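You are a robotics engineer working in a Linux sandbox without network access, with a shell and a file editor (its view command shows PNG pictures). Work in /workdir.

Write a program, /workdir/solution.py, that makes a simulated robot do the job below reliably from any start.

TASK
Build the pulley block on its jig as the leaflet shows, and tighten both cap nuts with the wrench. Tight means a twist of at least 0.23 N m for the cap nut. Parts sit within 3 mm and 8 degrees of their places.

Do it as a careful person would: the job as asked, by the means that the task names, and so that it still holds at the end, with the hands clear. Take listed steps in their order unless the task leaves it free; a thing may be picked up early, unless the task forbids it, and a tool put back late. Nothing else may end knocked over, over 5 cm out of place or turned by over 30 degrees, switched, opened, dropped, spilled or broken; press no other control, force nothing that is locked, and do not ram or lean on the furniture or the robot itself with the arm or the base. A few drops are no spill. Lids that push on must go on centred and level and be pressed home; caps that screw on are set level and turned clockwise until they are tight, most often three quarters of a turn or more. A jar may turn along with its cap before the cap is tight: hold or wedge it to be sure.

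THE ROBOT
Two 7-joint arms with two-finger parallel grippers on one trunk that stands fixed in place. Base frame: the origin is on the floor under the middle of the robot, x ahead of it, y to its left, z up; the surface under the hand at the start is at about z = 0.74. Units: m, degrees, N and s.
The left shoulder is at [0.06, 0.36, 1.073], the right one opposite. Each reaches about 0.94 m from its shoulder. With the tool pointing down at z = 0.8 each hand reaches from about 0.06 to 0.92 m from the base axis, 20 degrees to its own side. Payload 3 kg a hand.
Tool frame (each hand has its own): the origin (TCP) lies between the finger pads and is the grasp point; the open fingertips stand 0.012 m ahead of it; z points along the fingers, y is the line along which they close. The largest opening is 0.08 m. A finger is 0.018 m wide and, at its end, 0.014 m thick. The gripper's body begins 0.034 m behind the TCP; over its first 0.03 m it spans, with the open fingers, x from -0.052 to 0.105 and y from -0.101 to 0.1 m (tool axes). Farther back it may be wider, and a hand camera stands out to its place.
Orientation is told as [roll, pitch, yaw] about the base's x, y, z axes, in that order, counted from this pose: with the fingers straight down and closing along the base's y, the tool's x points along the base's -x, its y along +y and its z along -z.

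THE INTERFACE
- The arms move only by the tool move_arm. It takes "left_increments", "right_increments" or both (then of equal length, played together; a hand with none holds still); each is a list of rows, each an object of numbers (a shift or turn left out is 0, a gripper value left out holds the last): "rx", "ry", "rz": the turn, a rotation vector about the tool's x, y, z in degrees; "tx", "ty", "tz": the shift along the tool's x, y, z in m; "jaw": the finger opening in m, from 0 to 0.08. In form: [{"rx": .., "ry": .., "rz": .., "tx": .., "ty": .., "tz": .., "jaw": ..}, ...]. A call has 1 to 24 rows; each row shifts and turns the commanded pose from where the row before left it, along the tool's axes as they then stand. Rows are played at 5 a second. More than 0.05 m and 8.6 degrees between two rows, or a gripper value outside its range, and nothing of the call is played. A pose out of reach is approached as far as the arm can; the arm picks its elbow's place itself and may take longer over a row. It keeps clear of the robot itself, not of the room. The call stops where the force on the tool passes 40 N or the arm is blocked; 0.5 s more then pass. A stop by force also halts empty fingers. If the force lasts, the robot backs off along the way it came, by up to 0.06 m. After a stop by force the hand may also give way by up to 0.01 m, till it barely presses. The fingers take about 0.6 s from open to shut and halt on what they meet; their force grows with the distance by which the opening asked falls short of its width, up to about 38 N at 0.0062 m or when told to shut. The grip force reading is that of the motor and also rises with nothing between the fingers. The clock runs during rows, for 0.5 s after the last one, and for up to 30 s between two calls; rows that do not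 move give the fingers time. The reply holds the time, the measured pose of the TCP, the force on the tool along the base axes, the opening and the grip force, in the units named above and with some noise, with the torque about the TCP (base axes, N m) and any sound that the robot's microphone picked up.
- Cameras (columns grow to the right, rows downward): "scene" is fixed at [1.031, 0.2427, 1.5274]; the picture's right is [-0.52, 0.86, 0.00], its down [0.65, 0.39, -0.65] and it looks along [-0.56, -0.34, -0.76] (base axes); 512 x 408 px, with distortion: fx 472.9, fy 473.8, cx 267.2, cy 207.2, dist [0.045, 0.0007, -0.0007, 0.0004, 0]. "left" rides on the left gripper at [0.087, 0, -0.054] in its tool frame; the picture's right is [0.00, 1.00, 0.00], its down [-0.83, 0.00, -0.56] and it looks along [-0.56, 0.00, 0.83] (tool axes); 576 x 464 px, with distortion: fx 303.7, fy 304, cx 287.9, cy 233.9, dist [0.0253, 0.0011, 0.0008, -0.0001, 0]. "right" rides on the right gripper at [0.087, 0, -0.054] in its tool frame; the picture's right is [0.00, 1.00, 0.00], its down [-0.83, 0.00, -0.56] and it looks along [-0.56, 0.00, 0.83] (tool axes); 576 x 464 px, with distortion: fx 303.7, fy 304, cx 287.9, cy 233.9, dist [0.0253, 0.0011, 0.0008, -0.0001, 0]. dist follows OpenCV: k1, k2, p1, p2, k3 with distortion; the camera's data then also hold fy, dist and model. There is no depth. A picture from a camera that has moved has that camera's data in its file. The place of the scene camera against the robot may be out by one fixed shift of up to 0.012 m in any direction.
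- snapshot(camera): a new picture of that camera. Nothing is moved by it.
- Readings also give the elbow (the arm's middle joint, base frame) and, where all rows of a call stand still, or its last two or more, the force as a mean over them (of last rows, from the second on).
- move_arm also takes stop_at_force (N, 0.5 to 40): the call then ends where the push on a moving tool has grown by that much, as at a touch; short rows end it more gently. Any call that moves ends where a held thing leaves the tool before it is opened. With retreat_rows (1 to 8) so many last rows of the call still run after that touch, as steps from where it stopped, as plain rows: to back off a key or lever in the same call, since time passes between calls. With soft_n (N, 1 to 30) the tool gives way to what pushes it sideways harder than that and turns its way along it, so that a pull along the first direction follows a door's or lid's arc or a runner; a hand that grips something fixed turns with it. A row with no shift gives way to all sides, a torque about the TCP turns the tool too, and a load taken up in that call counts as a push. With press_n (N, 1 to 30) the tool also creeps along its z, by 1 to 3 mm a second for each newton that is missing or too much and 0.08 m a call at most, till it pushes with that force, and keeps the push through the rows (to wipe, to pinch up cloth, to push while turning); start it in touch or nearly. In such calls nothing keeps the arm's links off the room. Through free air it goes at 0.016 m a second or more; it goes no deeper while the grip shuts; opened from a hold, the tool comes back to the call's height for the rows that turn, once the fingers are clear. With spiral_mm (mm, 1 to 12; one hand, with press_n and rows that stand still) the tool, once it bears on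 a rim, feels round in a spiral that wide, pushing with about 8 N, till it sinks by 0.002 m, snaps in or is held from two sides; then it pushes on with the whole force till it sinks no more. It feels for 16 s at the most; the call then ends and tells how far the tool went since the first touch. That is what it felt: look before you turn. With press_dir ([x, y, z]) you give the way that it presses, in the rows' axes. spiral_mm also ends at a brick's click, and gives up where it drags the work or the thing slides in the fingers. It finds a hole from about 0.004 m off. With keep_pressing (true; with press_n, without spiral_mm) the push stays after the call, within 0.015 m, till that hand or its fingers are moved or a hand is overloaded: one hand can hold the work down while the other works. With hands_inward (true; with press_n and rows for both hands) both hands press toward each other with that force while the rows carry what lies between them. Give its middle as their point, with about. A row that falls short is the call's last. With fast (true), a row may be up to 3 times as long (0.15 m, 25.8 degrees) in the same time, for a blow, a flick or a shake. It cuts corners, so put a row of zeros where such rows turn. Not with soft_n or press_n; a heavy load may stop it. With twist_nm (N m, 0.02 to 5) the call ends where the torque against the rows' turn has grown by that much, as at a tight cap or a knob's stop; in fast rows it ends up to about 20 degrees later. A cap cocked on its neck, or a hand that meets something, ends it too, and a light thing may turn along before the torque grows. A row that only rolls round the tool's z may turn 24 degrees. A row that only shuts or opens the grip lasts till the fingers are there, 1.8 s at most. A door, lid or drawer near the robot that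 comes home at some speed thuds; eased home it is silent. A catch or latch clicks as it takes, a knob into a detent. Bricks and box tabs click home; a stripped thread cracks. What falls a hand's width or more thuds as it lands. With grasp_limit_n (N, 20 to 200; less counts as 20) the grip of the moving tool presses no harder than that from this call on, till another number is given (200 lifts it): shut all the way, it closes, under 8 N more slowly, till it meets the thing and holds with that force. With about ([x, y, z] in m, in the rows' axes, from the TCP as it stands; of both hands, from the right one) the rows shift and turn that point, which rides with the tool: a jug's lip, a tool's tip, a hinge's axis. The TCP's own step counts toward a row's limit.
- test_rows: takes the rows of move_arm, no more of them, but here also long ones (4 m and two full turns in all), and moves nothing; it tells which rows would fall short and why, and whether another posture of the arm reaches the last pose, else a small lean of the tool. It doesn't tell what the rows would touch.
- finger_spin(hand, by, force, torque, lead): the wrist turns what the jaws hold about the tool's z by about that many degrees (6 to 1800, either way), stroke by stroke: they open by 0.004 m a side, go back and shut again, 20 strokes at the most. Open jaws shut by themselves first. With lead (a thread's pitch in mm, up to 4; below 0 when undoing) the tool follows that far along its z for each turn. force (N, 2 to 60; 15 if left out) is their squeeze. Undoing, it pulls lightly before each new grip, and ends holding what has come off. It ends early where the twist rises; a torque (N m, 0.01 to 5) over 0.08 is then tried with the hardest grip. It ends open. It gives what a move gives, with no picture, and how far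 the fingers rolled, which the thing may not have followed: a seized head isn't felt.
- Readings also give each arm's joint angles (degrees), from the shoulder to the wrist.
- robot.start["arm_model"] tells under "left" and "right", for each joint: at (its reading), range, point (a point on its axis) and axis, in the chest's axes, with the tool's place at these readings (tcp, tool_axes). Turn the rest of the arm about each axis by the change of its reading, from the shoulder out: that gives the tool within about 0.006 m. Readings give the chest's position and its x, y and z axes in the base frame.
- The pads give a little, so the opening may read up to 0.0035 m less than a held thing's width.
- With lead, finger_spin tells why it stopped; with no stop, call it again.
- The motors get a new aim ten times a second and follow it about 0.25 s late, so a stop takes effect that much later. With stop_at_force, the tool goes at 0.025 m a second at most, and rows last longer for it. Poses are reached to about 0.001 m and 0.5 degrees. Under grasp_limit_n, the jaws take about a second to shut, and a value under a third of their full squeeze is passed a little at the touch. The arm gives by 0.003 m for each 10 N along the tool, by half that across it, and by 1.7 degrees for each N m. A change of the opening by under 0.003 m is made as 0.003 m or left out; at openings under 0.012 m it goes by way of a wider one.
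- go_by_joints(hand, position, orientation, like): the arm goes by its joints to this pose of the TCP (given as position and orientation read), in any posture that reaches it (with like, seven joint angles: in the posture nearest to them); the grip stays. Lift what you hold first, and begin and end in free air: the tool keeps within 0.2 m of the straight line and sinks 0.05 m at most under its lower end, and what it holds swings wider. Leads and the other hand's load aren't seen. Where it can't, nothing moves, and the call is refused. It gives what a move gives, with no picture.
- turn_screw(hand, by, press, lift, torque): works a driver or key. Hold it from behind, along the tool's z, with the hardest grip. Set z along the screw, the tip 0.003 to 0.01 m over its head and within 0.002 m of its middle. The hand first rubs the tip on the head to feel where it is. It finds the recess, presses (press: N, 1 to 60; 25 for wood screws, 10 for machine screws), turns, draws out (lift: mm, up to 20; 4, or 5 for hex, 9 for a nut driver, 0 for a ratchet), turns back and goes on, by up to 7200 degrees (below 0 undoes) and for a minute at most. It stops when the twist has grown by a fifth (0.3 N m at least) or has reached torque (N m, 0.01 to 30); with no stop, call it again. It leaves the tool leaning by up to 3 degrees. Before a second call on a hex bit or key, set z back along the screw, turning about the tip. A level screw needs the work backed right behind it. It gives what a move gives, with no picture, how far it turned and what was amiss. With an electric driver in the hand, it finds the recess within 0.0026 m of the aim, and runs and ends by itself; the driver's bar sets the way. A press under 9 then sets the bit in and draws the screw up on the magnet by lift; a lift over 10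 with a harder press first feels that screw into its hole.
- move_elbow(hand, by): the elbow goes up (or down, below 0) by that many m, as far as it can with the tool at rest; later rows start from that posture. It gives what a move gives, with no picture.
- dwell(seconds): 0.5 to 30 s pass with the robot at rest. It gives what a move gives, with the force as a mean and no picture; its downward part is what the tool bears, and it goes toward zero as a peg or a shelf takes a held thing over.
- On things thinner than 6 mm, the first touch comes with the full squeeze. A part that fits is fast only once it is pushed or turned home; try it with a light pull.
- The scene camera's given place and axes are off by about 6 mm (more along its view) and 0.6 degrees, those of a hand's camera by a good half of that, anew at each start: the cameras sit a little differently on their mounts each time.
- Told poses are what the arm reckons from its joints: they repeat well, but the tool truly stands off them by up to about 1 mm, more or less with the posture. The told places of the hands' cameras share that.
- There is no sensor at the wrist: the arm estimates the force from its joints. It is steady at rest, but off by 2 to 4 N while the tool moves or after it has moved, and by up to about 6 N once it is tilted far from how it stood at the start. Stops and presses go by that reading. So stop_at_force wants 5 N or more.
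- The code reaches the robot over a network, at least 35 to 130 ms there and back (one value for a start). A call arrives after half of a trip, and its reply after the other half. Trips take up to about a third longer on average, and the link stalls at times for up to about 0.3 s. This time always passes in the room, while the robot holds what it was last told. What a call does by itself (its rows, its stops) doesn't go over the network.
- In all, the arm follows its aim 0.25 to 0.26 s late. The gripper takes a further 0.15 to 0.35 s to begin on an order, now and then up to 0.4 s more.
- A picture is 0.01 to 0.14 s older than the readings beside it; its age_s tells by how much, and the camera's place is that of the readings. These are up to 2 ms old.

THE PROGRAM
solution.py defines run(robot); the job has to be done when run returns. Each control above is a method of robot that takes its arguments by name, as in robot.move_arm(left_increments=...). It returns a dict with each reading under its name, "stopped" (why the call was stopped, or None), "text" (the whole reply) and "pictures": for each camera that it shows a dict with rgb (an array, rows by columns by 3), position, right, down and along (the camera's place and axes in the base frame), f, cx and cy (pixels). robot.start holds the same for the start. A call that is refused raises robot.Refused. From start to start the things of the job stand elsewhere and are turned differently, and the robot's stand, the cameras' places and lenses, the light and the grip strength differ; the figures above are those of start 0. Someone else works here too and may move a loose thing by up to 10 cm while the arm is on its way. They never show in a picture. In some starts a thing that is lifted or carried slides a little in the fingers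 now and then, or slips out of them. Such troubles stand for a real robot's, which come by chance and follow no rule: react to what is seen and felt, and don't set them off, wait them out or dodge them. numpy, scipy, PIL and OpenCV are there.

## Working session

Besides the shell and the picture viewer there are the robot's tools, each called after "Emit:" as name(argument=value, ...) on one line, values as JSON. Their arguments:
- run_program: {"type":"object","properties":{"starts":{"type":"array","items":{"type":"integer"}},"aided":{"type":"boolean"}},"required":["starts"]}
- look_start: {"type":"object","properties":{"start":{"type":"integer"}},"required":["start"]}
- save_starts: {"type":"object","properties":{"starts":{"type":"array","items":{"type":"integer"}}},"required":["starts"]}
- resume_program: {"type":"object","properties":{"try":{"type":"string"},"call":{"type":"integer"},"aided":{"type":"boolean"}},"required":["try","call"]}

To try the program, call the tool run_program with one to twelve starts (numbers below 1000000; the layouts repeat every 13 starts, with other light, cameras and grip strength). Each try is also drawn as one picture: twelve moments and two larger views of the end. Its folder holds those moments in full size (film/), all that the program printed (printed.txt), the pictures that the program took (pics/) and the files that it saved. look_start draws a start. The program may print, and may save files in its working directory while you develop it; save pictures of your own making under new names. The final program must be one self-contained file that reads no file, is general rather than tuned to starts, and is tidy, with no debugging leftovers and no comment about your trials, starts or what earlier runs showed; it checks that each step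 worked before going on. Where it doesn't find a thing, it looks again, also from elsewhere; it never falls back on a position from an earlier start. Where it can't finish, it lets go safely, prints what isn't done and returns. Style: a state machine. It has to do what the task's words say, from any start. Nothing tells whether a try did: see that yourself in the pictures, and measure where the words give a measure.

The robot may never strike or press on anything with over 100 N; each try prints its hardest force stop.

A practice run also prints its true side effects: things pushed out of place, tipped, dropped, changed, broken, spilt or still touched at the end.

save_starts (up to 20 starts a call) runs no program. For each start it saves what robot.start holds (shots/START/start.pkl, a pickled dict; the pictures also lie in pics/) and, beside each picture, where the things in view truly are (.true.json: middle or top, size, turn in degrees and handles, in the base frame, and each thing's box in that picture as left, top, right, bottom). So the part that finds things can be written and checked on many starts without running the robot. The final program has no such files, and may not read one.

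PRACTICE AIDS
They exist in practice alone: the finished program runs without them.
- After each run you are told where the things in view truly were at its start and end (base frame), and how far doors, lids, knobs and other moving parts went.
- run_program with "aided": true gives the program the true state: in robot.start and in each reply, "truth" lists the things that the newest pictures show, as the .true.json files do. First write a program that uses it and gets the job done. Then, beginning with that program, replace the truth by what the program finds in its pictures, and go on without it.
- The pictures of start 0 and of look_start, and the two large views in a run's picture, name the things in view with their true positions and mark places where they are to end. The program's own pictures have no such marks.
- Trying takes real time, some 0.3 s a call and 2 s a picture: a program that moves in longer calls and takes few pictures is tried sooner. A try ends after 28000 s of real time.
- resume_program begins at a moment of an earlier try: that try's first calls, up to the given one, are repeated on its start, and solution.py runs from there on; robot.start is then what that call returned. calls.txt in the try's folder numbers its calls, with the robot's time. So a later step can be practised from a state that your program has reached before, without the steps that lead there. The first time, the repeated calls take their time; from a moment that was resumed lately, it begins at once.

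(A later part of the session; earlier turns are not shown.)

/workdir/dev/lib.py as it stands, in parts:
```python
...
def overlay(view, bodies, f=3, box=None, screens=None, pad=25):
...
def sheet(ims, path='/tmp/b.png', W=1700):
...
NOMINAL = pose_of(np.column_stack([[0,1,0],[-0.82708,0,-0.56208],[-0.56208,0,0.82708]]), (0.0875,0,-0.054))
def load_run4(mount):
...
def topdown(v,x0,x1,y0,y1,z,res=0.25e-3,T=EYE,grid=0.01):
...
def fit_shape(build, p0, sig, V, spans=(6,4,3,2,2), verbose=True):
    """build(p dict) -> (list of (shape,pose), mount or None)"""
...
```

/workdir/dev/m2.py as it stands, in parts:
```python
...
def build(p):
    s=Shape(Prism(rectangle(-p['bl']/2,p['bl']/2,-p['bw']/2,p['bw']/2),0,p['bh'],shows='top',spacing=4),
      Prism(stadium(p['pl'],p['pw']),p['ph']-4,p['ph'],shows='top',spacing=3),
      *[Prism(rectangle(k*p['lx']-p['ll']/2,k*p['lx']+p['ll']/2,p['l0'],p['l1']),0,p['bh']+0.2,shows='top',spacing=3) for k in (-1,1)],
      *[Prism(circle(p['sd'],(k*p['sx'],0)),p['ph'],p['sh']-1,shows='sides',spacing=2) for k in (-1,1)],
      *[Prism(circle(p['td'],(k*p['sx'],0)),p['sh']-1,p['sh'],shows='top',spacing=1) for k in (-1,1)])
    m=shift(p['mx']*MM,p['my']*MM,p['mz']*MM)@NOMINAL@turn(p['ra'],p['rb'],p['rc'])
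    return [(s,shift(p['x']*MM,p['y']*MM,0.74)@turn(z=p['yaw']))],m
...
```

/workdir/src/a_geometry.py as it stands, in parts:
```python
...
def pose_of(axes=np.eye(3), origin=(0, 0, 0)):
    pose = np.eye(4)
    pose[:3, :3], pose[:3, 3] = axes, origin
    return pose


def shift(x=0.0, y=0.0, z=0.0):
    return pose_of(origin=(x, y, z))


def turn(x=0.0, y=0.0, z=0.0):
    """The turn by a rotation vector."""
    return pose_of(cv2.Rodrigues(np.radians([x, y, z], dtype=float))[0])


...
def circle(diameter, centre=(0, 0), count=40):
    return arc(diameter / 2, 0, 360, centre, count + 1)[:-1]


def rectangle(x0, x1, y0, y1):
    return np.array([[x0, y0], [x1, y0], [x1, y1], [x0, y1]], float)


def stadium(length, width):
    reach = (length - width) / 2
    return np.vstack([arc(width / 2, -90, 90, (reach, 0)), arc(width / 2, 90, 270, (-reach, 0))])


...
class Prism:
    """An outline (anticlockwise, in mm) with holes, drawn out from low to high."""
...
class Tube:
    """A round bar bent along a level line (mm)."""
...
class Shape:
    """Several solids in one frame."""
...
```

View /tmp/b.png

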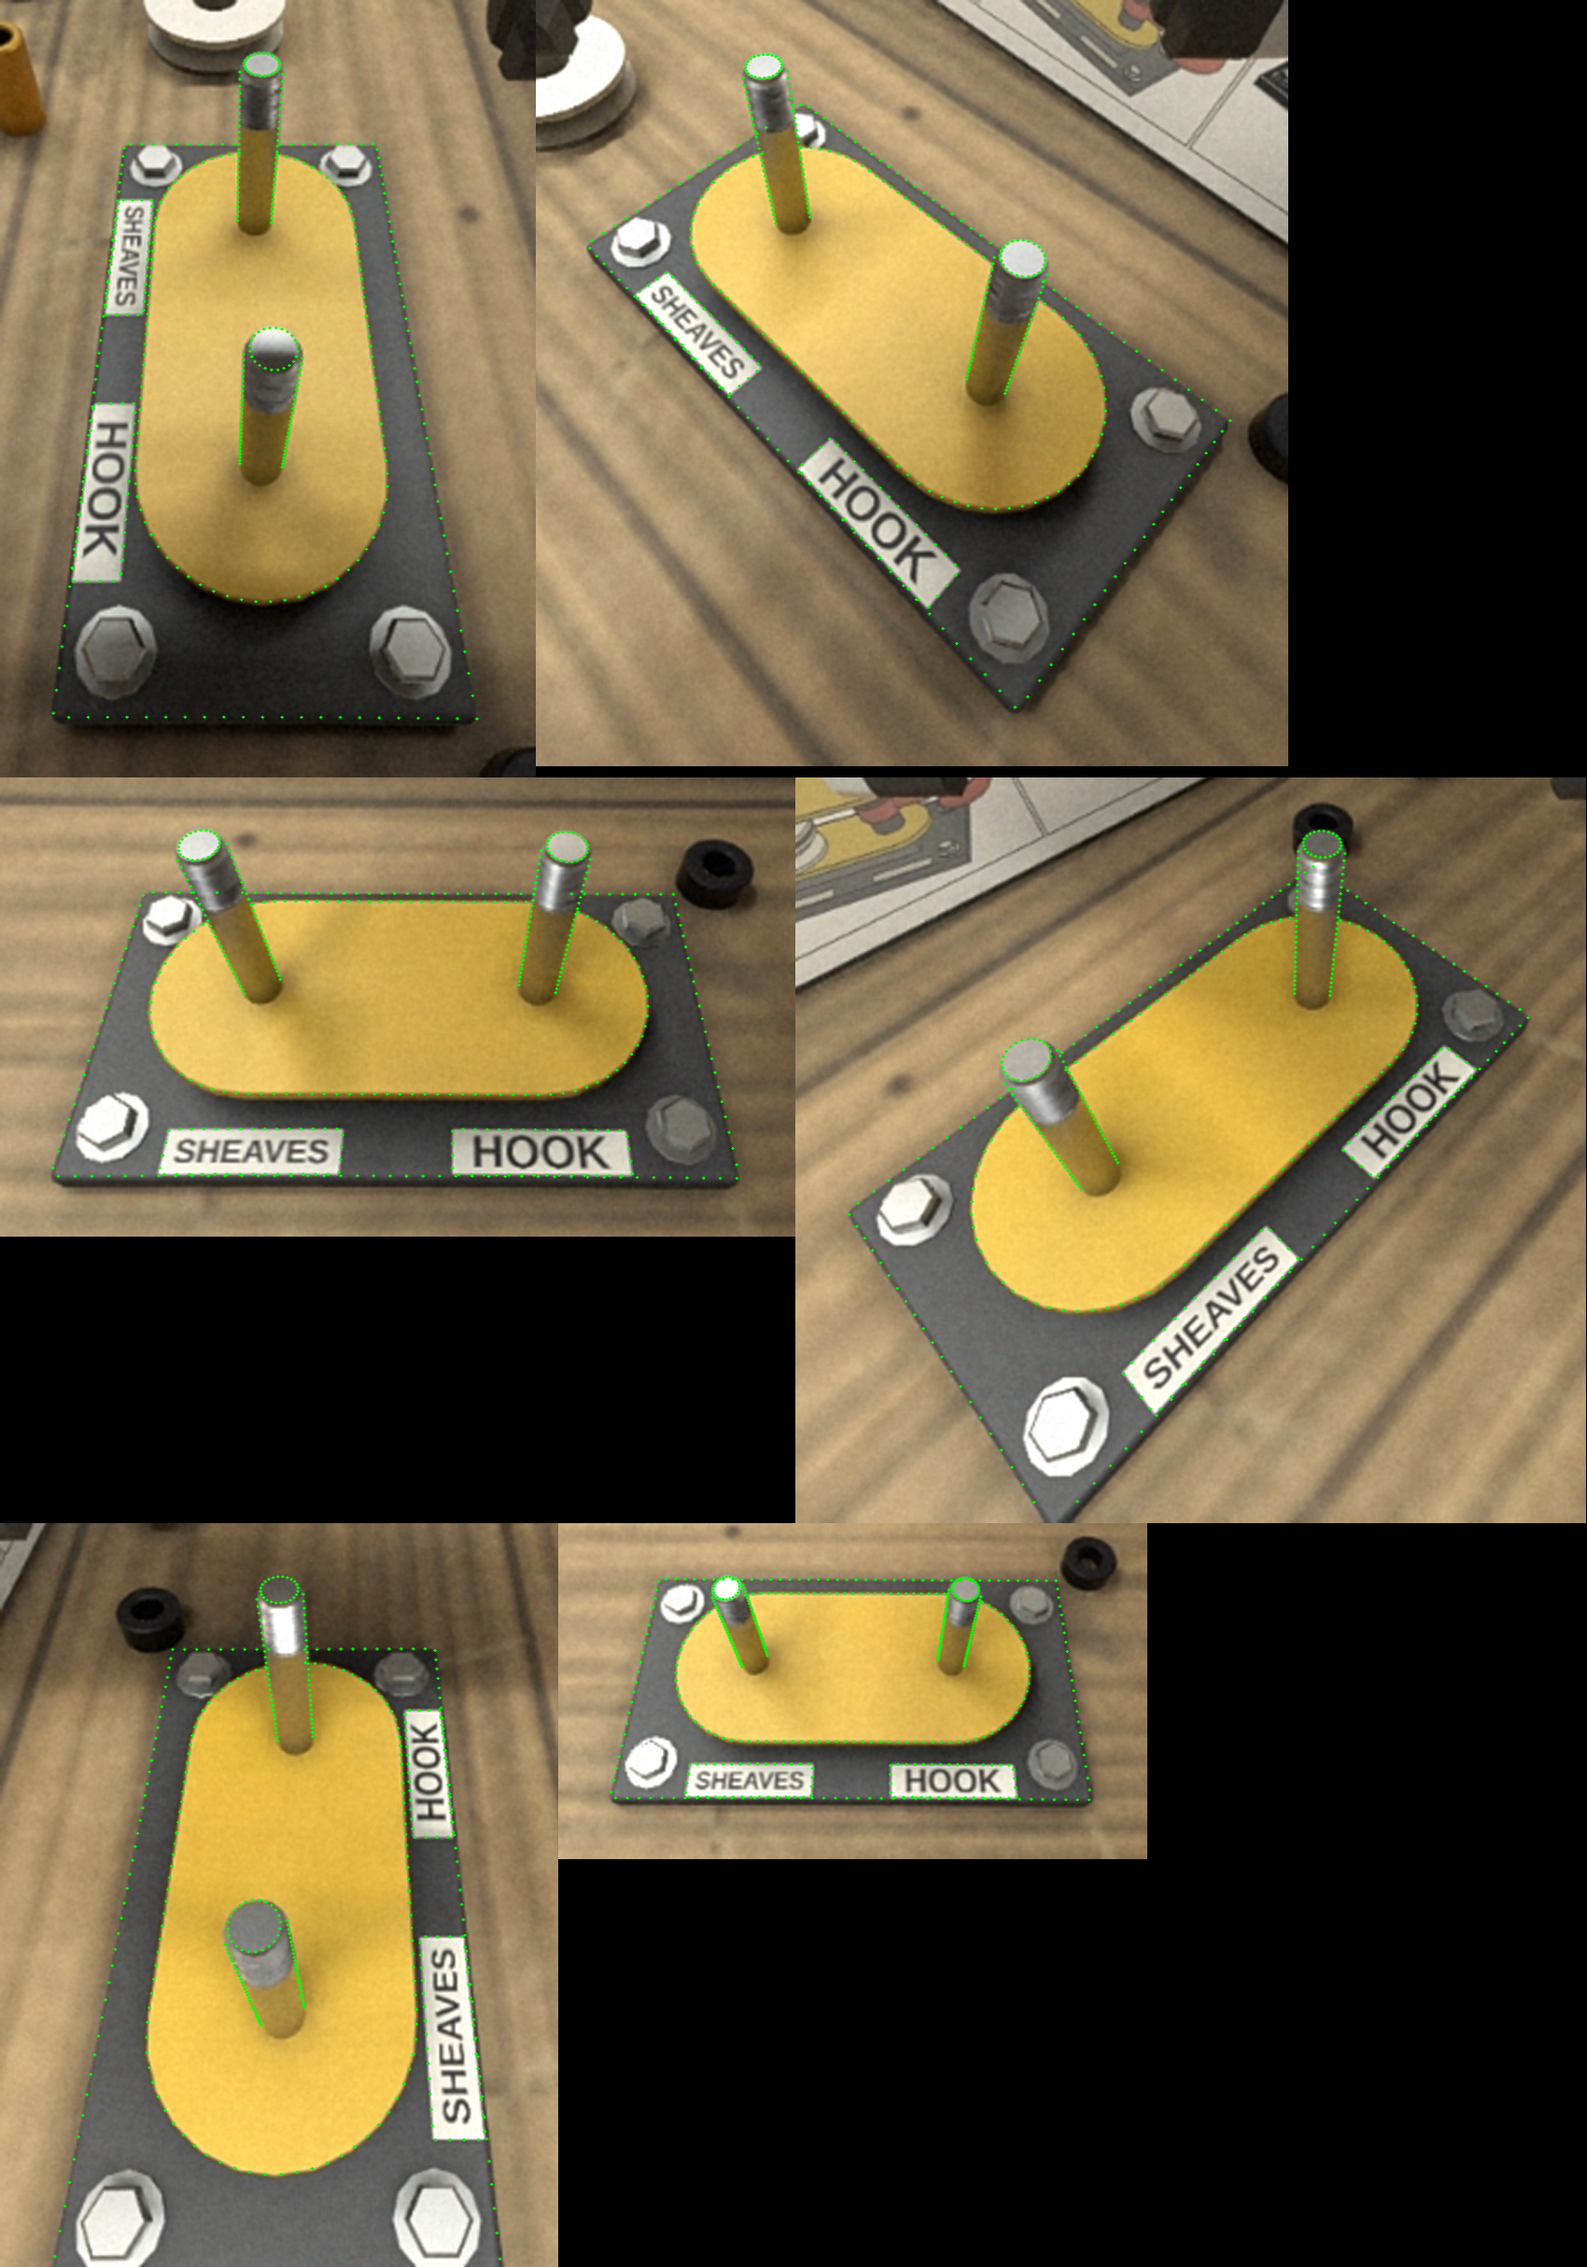

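```bash
cd /workdir; cat > dev/m3.py <<'EOF'
exec(open('/workdir/dev/lib.py').read())
mount=shift(-0.00696,-0.00292,0.006)@NOMINAL@turn(-0.33,-0.03,-0.14)
V=load_run4(mount)
P=lambda p,z=0.74: shift(p['x']*MM,p['y']*MM,z)@turn(z=p.get('yaw',0))
ims=[]
def go(name,build,p0,idx,show,f=3,sig={'*':3},spans=(8,6,4,3,2,2)):
    print(name,end=' '); U=[V[i] for i in idx]; p=fit_shape(lambda p:(build(p),None),p0,sig,U,spans=spans)
    for i in show: ims.append(overlay(V[i],build(p),f,pad=8))
go('sheave',lambda p:[(Shape(Prism(circle(p['d']),p['h']-p['t'],p['h'],[circle(p['hole'])],shows='top'),Prism(circle(p['d']),0,p['t'],shows='top'),Prism(circle(46),0,p['h']-1,shows='')),P(p))],dict(x=747,y=24,d=56,h=17,hole=18,t=3),[29,30,31,32],[31],2)
go('sleeve',lambda p:[(Shape(Prism(circle(p['d']),0,p['h'],[circle(p['hole'])],spacing=1)),P(p))],dict(x=744,y=-45,d=17.5,h=37,hole=12),[29,30,31,32],[30])
go('collar',lambda p:[(Shape(Prism(circle(p['d']),0,p['h'],[circle(p['hole'])],spacing=1)),P(p))],dict(x=448,y=-115,d=21.5,h=12,hole=11),[21,22,28,23],[21],4)
go('disc',lambda p:[(Shape(Prism(circle(p['d']),p['h']-3,p['h'],[circle(p['hole'])],shows='top')),P(p))],dict(x=451,y=32,d=57,h=13,hole=19),[14,15,16,17],[16],2)
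go('plate',lambda p:[(Shape(Prism(stadium(p['l'],p['w']),p['h']-4,p['h'],[circle(p['hole'],(k*p['s'],0)) for k in (-1,1)],shows='top')),P(p))],dict(x=340,y=35,yaw=0,l=130,w=58,h=14,hole=11,s=36),[18,19,20],[19],1.5)
hexa=lambda af: circle(af/np.cos(np.pi/6),count=6)
go('nut',lambda p:[(Shape(Prism(hexa(p['af']),0,p['h'],[circle(p['hole'])],spacing=1),Prism(circle(p['d1']),p['h'],p['h1'],shows='top sides',spacing=1),Prism(circle(p['d2']),p['h1'],p['h2'],shows='top',spacing=1)),P(p,0.7485)@turn(x=90)@shift(z=-0.0105))],dict(x=505,y=93,yaw=46,af=17,h=16,hole=10,d1=16.5,h1=18.5,d2=11,h2=21),[12,13,14,15,16,17,9,10],[13,14,17,16],3)
sheet(ims)
ims=[topdown(V[i],0.53,0.62,-0.04,0.09,0.7465,res=0.2e-3) for i in (9,10,8)]
sheet(ims,'/tmp/c.png',1400)
EOF
python3 dev/m3.py
```

```text
sheave {'x': 746.89, 'y': 23.96, 'd': 56.24, 'h': 15.59, 'hole': 18.51, 't': 2.08} share 0.87 rms 0.17
sleeve {'x': 743.72, 'y': -45.77, 'd': 17.83, 'h': 35.25, 'hole': 10.74} share 0.69 rms 0.25
collar {'x': 447.53, 'y': -114.6, 'd': 21.72, 'h': 10.69, 'hole': 11.41} share 0.63 rms 0.33
disc {'x': 450.14, 'y': 32.6, 'd': 55.62, 'h': 12.09, 'hole': 20.11} share 0.78 rms 0.20
plate {'x': 339.43, 'y': 35.17, 'yaw': 0.13, 'l': 130.17, 'w': 58.2, 'h': 12.98, 'hole': 10.74, 's': 36.08} share 0.93 rms 0.18
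nut {'x': 504.28, 'y': 93.41, 'yaw': 46.78, 'af': 16.81, 'h': 16.9, 'hole': 10.28, 'd1': 14.96, 'h1': 18.53, 'd2': 8.2, 'h2': 21.45} share 0.39 rms 0.37
```

View /tmp/b.png

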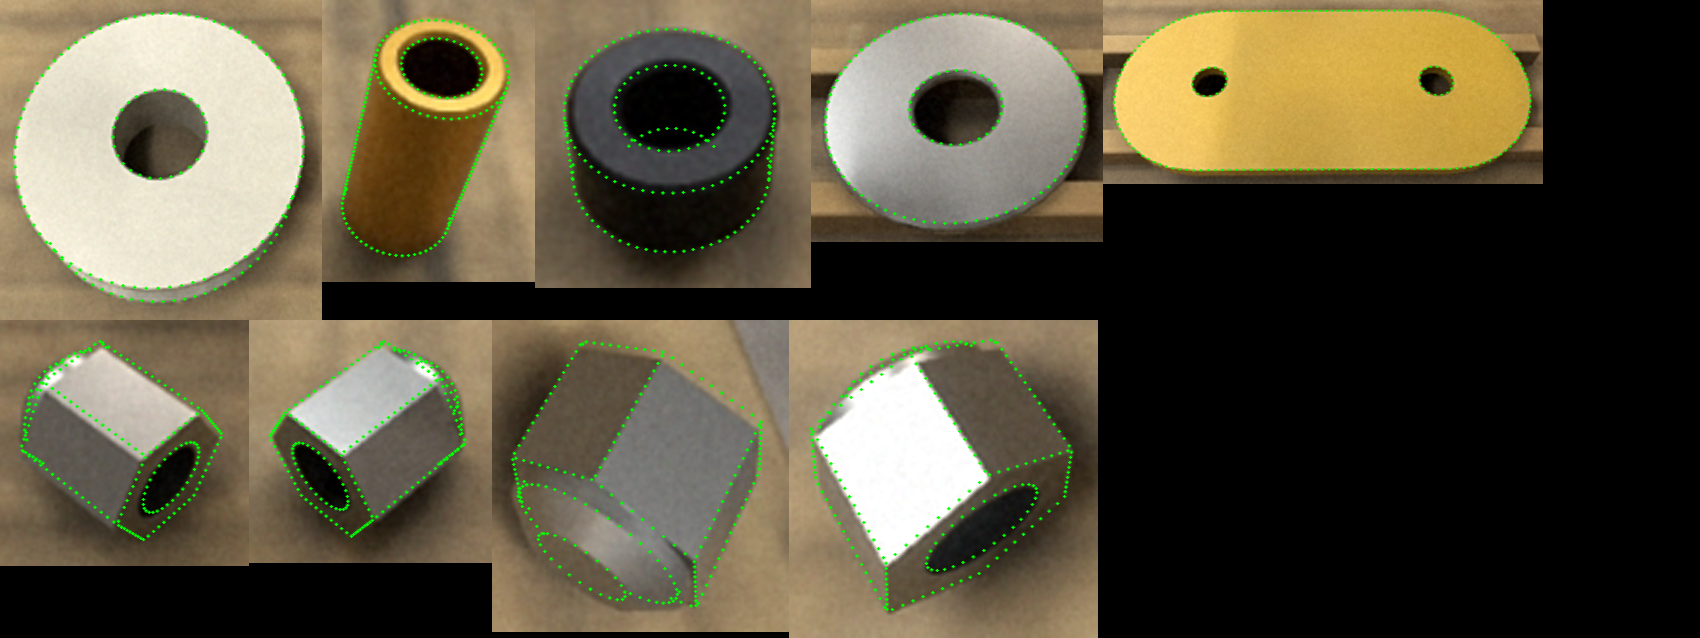

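View /tmp/c.png

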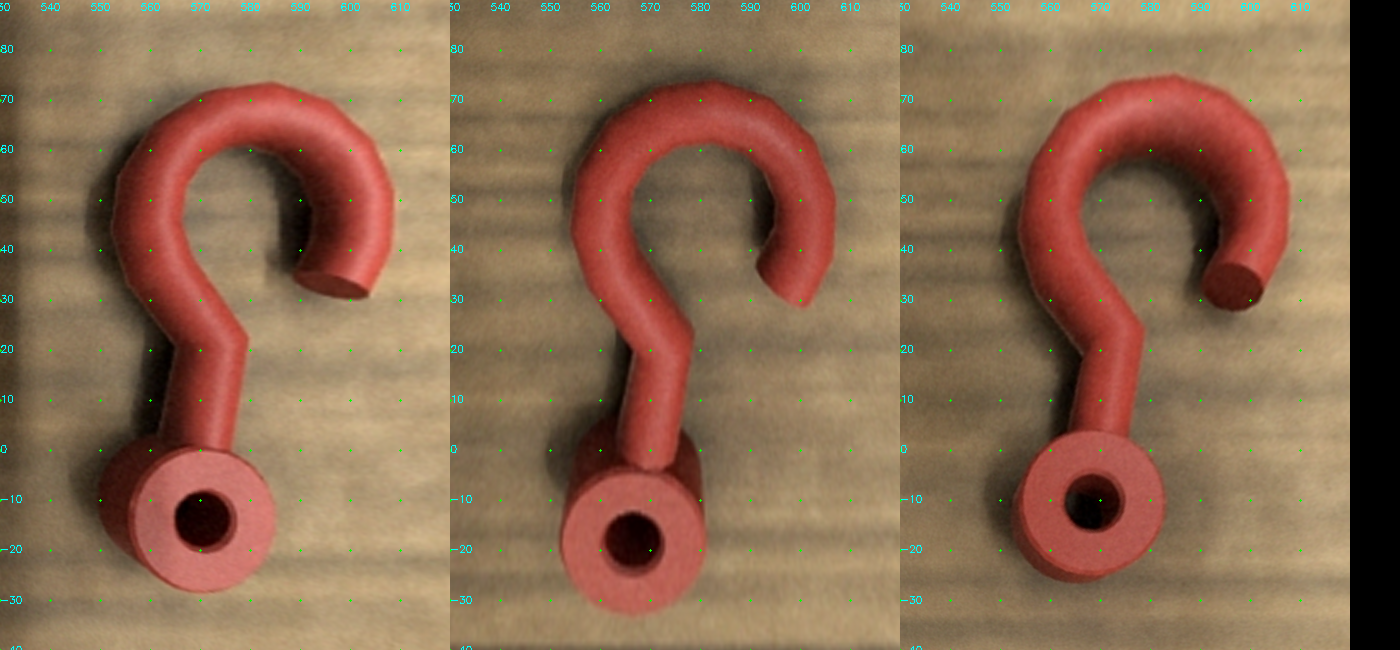

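```bash
cd /workdir; cat > dev/m4.py <<'EOF'
exec(open('/workdir/dev/lib.py').read())
mount=shift(-0.00696,-0.00292,0.0052)@NOMINAL@turn(-0.33,-0.03,-0.14)
V=load_run4(mount)
P=lambda p,z=0.74: shift(p['x']*MM,p['y']*MM,z)@turn(z=p.get('yaw',0))
ims=[]
def go(name,build,p0,idx,show,f=3,sig={'*':3},spans=(8,6,4,3,2,2)):
    print(name,end=' '); U=[V[i] for i in idx]; p=fit_shape(lambda p:(build(p),None),p0,sig,U,spans=spans)
    for i in show: ims.append(overlay(V[i],build(p),f,pad=8))
def hook(p):
    line=np.vstack([[[12,0],[p['k'],0]],arc(p['r'],p['a0'],p['a1'],(p['c'],p['cy']),16)])
    return [(Shape(Prism(circle(p['d']),0,p['h'],[circle(p['hole'])],shows='top sides',spacing=1.5),Tube(line,p['th'],p['td'])),P(p)@turn(y=p['pitch'])@turn(x=p['roll']))]
go('hook',hook,dict(x=567.5,y=-11,yaw=78,pitch=0,roll=0,d=27,h=13,hole=11.5,k=32,r=21,a0=130,a1=-120,c=59,cy=0,th=6.5,td=12),[8,9,10,11,15],[9,11],1.7,sig={'*':3,'th':0.3,'cy':0.01})
def wrench(p):
    xs=np.array([13,25,60,110,140,165]); ws=np.array([p['w%d'%i] for i in range(6)])/2
    handle=np.vstack([np.c_[xs,-ws],np.c_[xs,ws][::-1]])
    head=np.vstack([arc(p['hr'],50,310,(0,0),20),[[p['tip'],-8.6],[p['thr'],-8.6],[p['thr']-4,0],[p['thr'],8.6],[p['tip'],8.6]]])
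    a=np.radians(p['ha']); head=head@np.array([[np.cos(a),np.sin(a)],[-np.sin(a),np.cos(a)]])+[p['hx'],0]
    return [(Shape(Prism(circle(p['d']),-p['t']/2,p['t']/2,[circle(p['hole'])],shows='top',spacing=1),Prism(circle(p['d2']),-p['t']/2,p['t']/2-1,[circle(20)],shows='bottom sides',spacing=1),Prism(handle,-2.5,p['ht'],shows='top'),Prism(head,-3.5,p['et'],shows='top',spacing=1.5)),P(p,p['z']*MM)@turn(y=p['pitch']))]
go('wrench',wrench,dict(x=478,y=-190,z=755.5,yaw=180,pitch=0,d=26,d2=27,t=11,hole=19,w0=16,w1=15,w2=15,w3=16,w4=18,w5=24,ht=2,et=3.5,hr=18.5,hx=183,ha=-15,tip=17,thr=-2),[23,24,25,27,28,21,26],[24,28],2.6,sig={'*':2,'z':0.3,'pitch':0.5})
sheet(ims)
ims=[topdown(V[i],0.24,0.54,0.0,0.07,0.750,res=0.3e-3) for i in (19,16)]
ims+=[topdown(V[i],0.36,0.84,-0.30,-0.20,0.740,res=0.4e-3) for i in (33,34)]
sheet(ims,'/tmp/c.png',1250)
EOF
python3 dev/m4.py
```

```text
hook {'x': 567.03, 'y': -12.12, 'yaw': 77.02, 'pitch': 0.11, 'roll': 0.34, 'd': 27.17, 'h': 12.98, 'hole': 11.23, 'k': 32.2, 'r': 20.84, 'a0': 130.45, 'a1': -119.1, 'c': 60.38, 'cy': -0.0, 'th': 6.4, 'td': 12.09} share 0.61 rms 0.30
wrench {'x': 477.58, 'y': -189.72, 'z': 754.87, 'yaw': 179.85, 'pitch': 1.16, 'd': 26.23, 'd2': 25.19, 't': 12.04, 'hole': 18.68, 'w0': 16.46, 'w1': 14.06, 'w2': 14.82, 'w3': 15.6, 'w4': 18.24, 'w5': 23.2, 'ht': 2.38, 'et': 7.61, 'hr': 19.12, 'hx': 182.37, 'ha': -14.51, 'tip': 17.35, 'thr': -3.73} share 0.61 rms 0.31
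```

View /tmp/b.png

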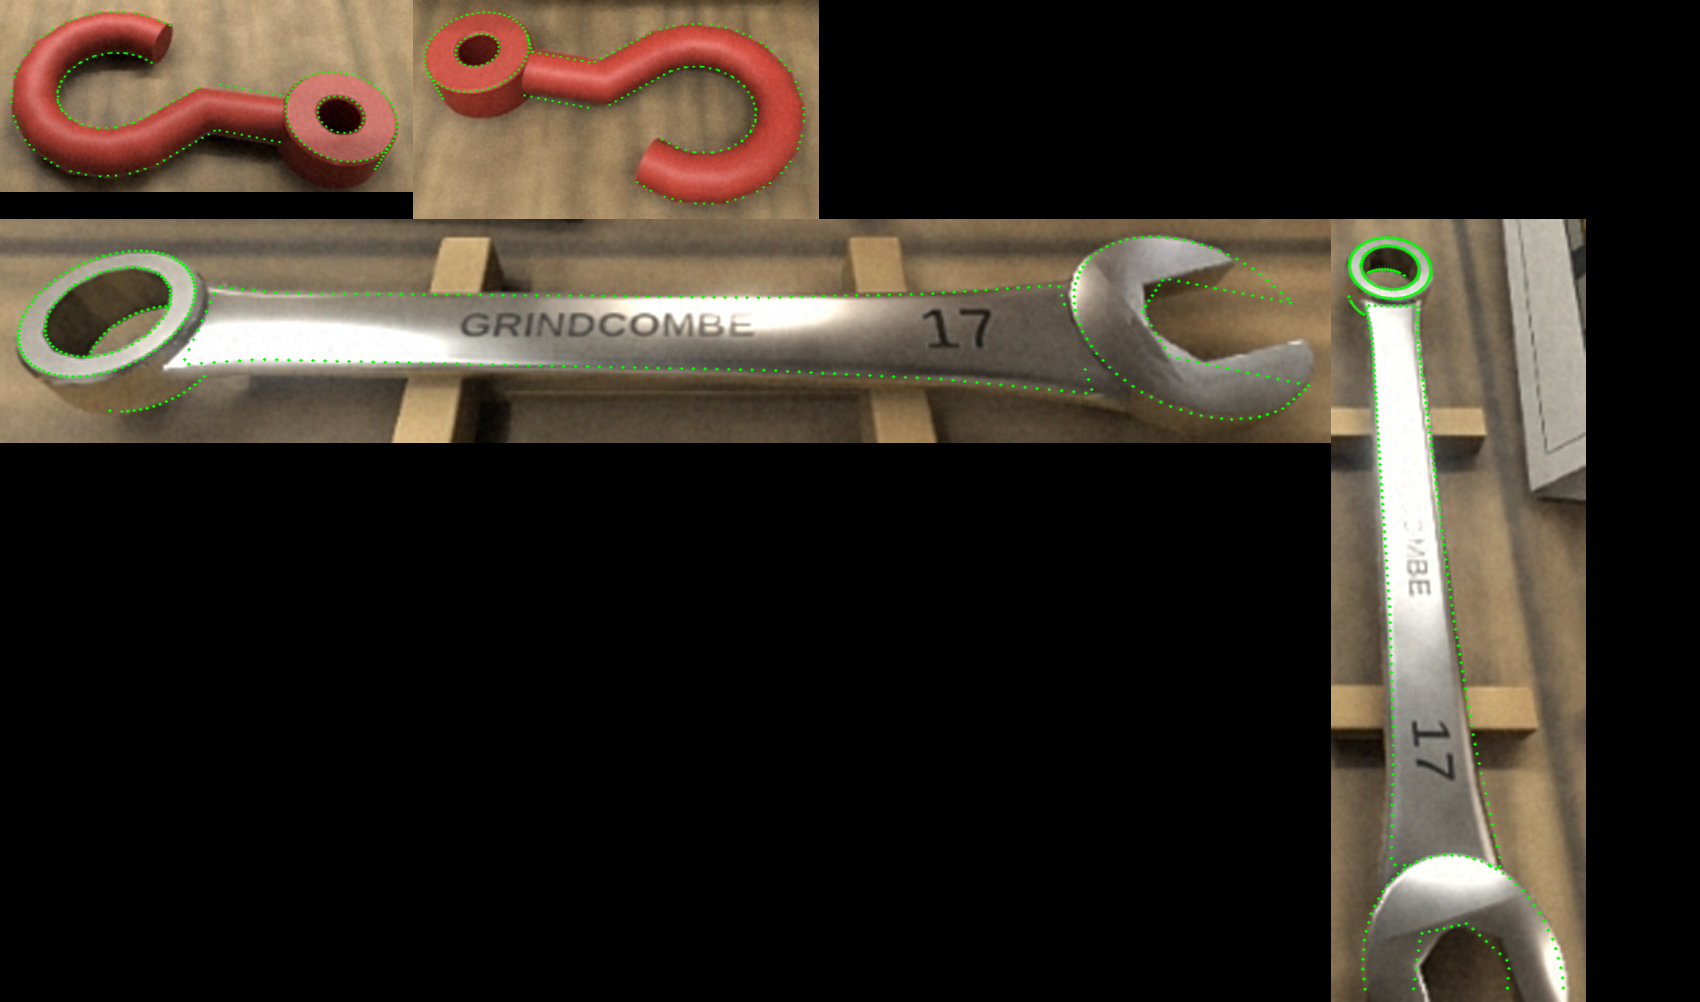

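View /tmp/c.png

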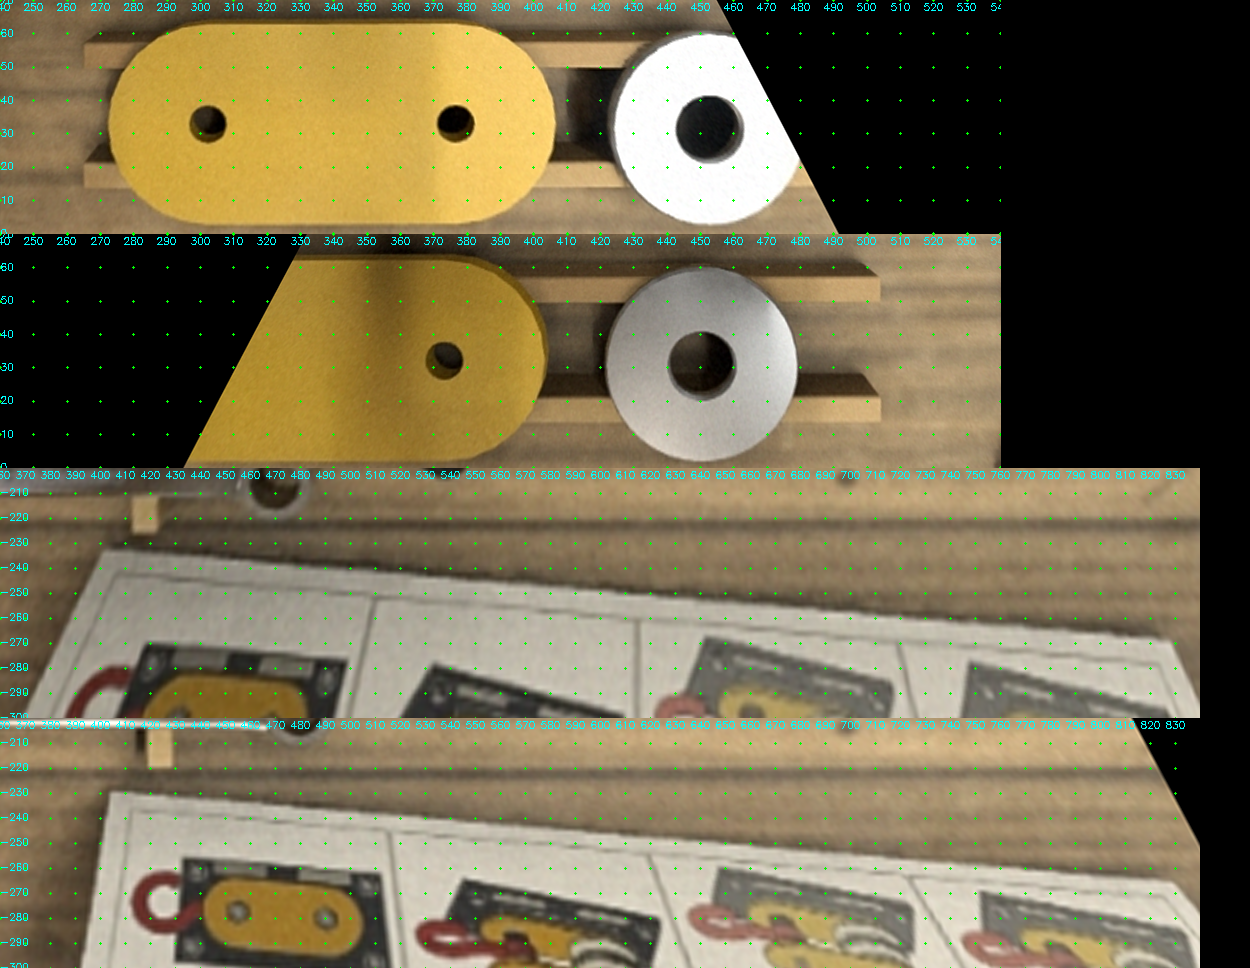

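```bash
cd /workdir; cat > dev/m5.py <<'EOF'
exec(open('/workdir/dev/m4.py').read().split('def hook')[0])
def hook(p):
    line=np.vstack([[[p['k'],p['ky']]],arc(p['r'],p['a0'],p['a1'],(p['c'],p['cy']),16)])
    return [(Shape(Prism(circle(p['d']),0,p['h'],[circle(p['hole'])],spacing=1.5),Tube(line,6.5,p['td']),Tube([[12,0],[p['k'],0]],6.5,p['sd'])),P(p))]
go('hook',hook,dict(x=567.5,y=-11,yaw=78,d=27,h=13,hole=11.5,k=32,ky=0,r=21,a0=130,a1=-120,c=59,cy=0,td=12,sd=11),[8,9,10,11,15],[9,11],1.7,sig={'*':3})
def wrench(p):
    xs=np.array([13,25,60,110,140,165]); ws=np.array([p['w%d'%i] for i in range(6)])/2
    handle=np.vstack([np.c_[xs,-ws],np.c_[xs,ws][::-1]])
    head=np.vstack([arc(p['hr'],50,310,(0,0),20),[[p['tip'],-8.6],[p['thr'],-8.6],[p['thr']-4,0],[p['thr'],8.6],[p['tip'],8.6]]])
    a=np.radians(p['ha']); head=head@np.array([[np.cos(a),np.sin(a)],[-np.sin(a),np.cos(a)]])+[p['hx'],0]
    return [(Shape(Prism(circle(p['d']),-p['t']/2,p['t']/2,[circle(p['hole'])],shows='top',spacing=1),Prism(circle(p['d2']),-p['t']/2,p['t']/2-1,[circle(20)],shows='bottom sides',spacing=1),Prism(handle,-2.5,p['ht'],shows='top'),Prism(head,-3.5,p['et'],shows='top',spacing=1.5)),P(p,p['z']*MM)@turn(y=p['pitch']))]
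go('wrench',wrench,dict(x=478,y=-190,z=755.5,yaw=180,pitch=0,d=26,d2=27,t=11,hole=19,w0=16,w1=15,w2=15,w3=16,w4=18,w5=24,ht=2,et=3.5,hr=18.5,hx=183,ha=15,tip=17,thr=-2),[23,24,25,27,28,21,26],[24],1.7,sig={'*':2,'z':0.3,'pitch':0.5})
def leaf(p):
    return [(Shape(Prism(rectangle(-p['w']/2,p['w']/2,0,p['h']),-3,0,shows='top',spacing=6)),P(p,p['z']*MM)@turn(x=p['lean']))]
go('leaf',leaf,dict(x=614,y=-245,z=743,yaw=175,w=420,h=296,lean=62),[33,34,35,5,6,28,23,2,3,24],[34,35],0.8,sig={'*':5},spans=(20,12,8,6,4,3,2))
sheet(ims)
v=V[20]
ims=[]
for v in (V[20],V[12]):
  ims+=[topdown(v,0.030,0.066,-0.016,0.02,0.009,res=0.09e-3,T=v.tool@pose_of(np.array([[0,0,1],[k,0,0],[0,-1,0]])),grid=0.005) for k in (1,-1)]
sheet(ims,'/tmp/c.png',1650)
EOF
python3 dev/m5.py
```

```text
hook {'x': 567.04, 'y': -12.14, 'yaw': 80.47, 'd': 27.16, 'h': 13.01, 'hole': 11.27, 'k': 33.11, 'ky': -1.14, 'r': 20.78, 'a0': 131.07, 'a1': -118.95, 'c': 60.3, 'cy': -3.63, 'td': 11.99, 'sd': 11.91} share 0.63 rms 0.30
wrench {'x': 477.57, 'y': -189.71, 'z': 754.87, 'yaw': 179.87, 'pitch': 1.18, 'd': 26.23, 'd2': 25.18, 't': 12.05, 'hole': 18.67, 'w0': 16.49, 'w1': 14.1, 'w2': 14.75, 'w3': 15.6, 'w4': 18.27, 'w5': 23.12, 'ht': 2.38, 'et': 7.72, 'hr': 19.08, 'hx': 182.31, 'ha': 17.59, 'tip': 17.11, 'thr': -3.33} share 0.63 rms 0.30
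leaf {'x': 614.22, 'y': -244.49, 'z': 746.23, 'yaw': 175.08, 'w': 420.29, 'h': 300.15, 'lean': 59.74} share 0.82 rms 0.23
```

View /tmp/b.png

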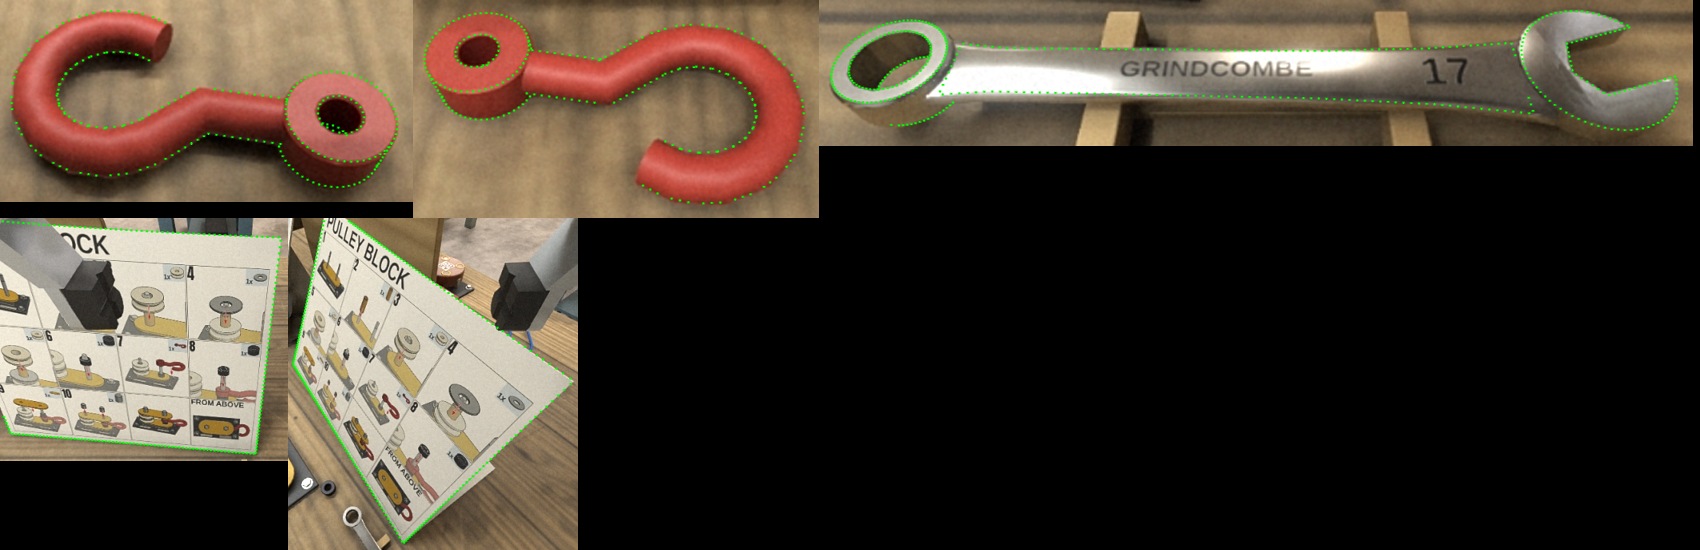

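View /tmp/c.png

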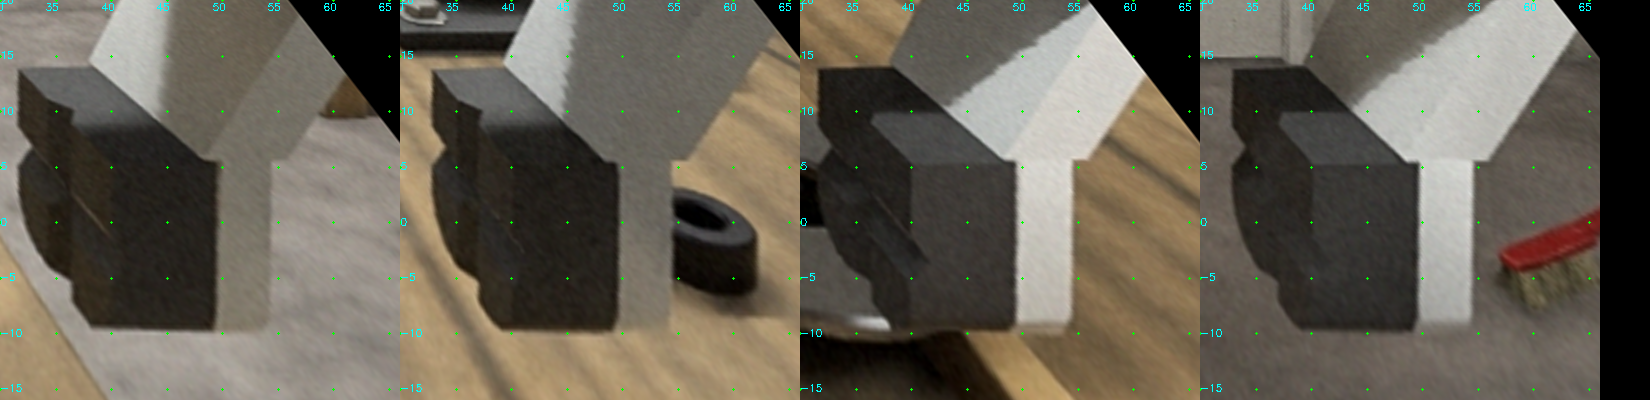

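```bash
cd /workdir; cat > dev/base.py <<'EOF'
import numpy as np, cv2, pickle, time
from scipy.spatial.transform import Rotation as Rot
R0 = np.diag([-1., 1., -1.])
def rpy2R(o): return Rot.from_euler('xyz', o, degrees=True).as_matrix() @ R0
class Bot:
    def __init__(s, robot):
        s.r = robot; s.last = robot.start; s.cmd={h:s.pose(h) for h in ('left','right')}
    def pose(s, h):
        return np.array(s.last[h+'_position'], float), rpy2R(s.last[h+'_orientation'])
    def rows(s, h, p, R, step=0.045, ang=8.0):
        p0, Ra = s.cmd[h]
        rv = Rot.from_matrix(Ra.T @ R).as_rotvec()
        n = int(max(1, np.ceil(np.linalg.norm(p-p0)/step), np.ceil(np.degrees(np.linalg.norm(rv))/ang)))
        out = []; Rc = Ra
        for i in range(n):
            t = Rc.T @ (p-p0)/n; w = np.degrees(rv)/n
            out.append(dict(tx=t[0], ty=t[1], tz=t[2], rx=w[0], ry=w[1], rz=w[2]))
            Rc = Rc @ Rot.from_rotvec(rv/n).as_matrix()
        return [{k: float(v) for k, v in r.items()} for r in out]
    def call(s, name, **kw):
        s.last = getattr(s.r, name)(**kw)
        return s.last
    def move(s, h, p, R, step=0.045, ang=8.0, jaw=None, **kw):
        rows = s.rows(h, np.array(p, float), R, step, ang)+[{},{},{}]
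        if jaw is not None: rows[0]['jaw'] = jaw
        s.cmd[h]=(np.array(p,float),R)
        for i in range(0, len(rows), 24):
            s.call('move_arm', **{h+'_increments': rows[i:i+24]}, **kw)
            if s.last['stopped']: s.cmd[h]=s.pose(h); break
        return s.last
    def snap(s, cam, name):
        pic = s.r.snapshot(camera=cam)['pictures'][cam]
        pickle.dump(dict(pic=pic, rd={k: v for k, v in s.last.items() if k != 'pictures'}, hand=cam), open(name+'.pkl', 'wb'))
        return pic
EOF
cat > dev/e4.py <<'EOF'
def run(robot):
    b = Bot(robot); k=0
    out=open('log.txt','w')
    def S(h,p,o,jaw):
        nonlocal k
        b.move(h, p, rpy2R(o), jaw=jaw); b.call('dwell', seconds=0.5); b.snap(h, f'{h}{k:02d}'); k+=1
    def touch(h,x,y,z,tag):
        b.move(h,[x,y,z+0.012+0.006],rpy2R([0,0,-90]),jaw=0.0)
        b.move(h,[x,y,z+0.012-0.004],rpy2R([0,0,-90]),step=0.001,stop_at_force=6)
        print(h,tag,b.last[h+'_position'],b.last[h+'_wrist_force'],bool(b.last['stopped']),file=out)
        b.move(h,[x,y,0.86],rpy2R([0,0,-90]))
    for h,o,park in (('left','right',[0.35,-0.5,1.15]),('right','left',[0.35,0.4,1.1])):
        b.move(o,b.pose(o)[0]*[1,1,0]+[0,0,1.12],rpy2R([0,0,0])); b.move(o,park,rpy2R([0,0,0]))
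        b.move(h,[0.6,-0.1,1.1],rpy2R([0,0,0]))
        for yaw,jaw in ((0,0.08),(-45,0.06),(-90,0.04),(-135,0.08)): S(h,[0.635,-0.12,0.87],[0,0,yaw],jaw)
        S(h,[0.635,-0.12,0.92],[0,0,-90],0.08)
        S(h,[0.60,-0.12,0.92],[0,0,-90],0.02)
        S(h,[0.66,-0.08,0.92],[0,0,-90],0.0)
        touch(h,0.64,-0.06,0.74,'table'); touch(h,0.64,-0.13,0.7635+0.012,'above plate') if 0 else None
        touch(h,0.604,-0.13,0.819,'stud')
EOF
cat dev/base.py dev/e4.py > solution.py
```

```text
(no output)
```

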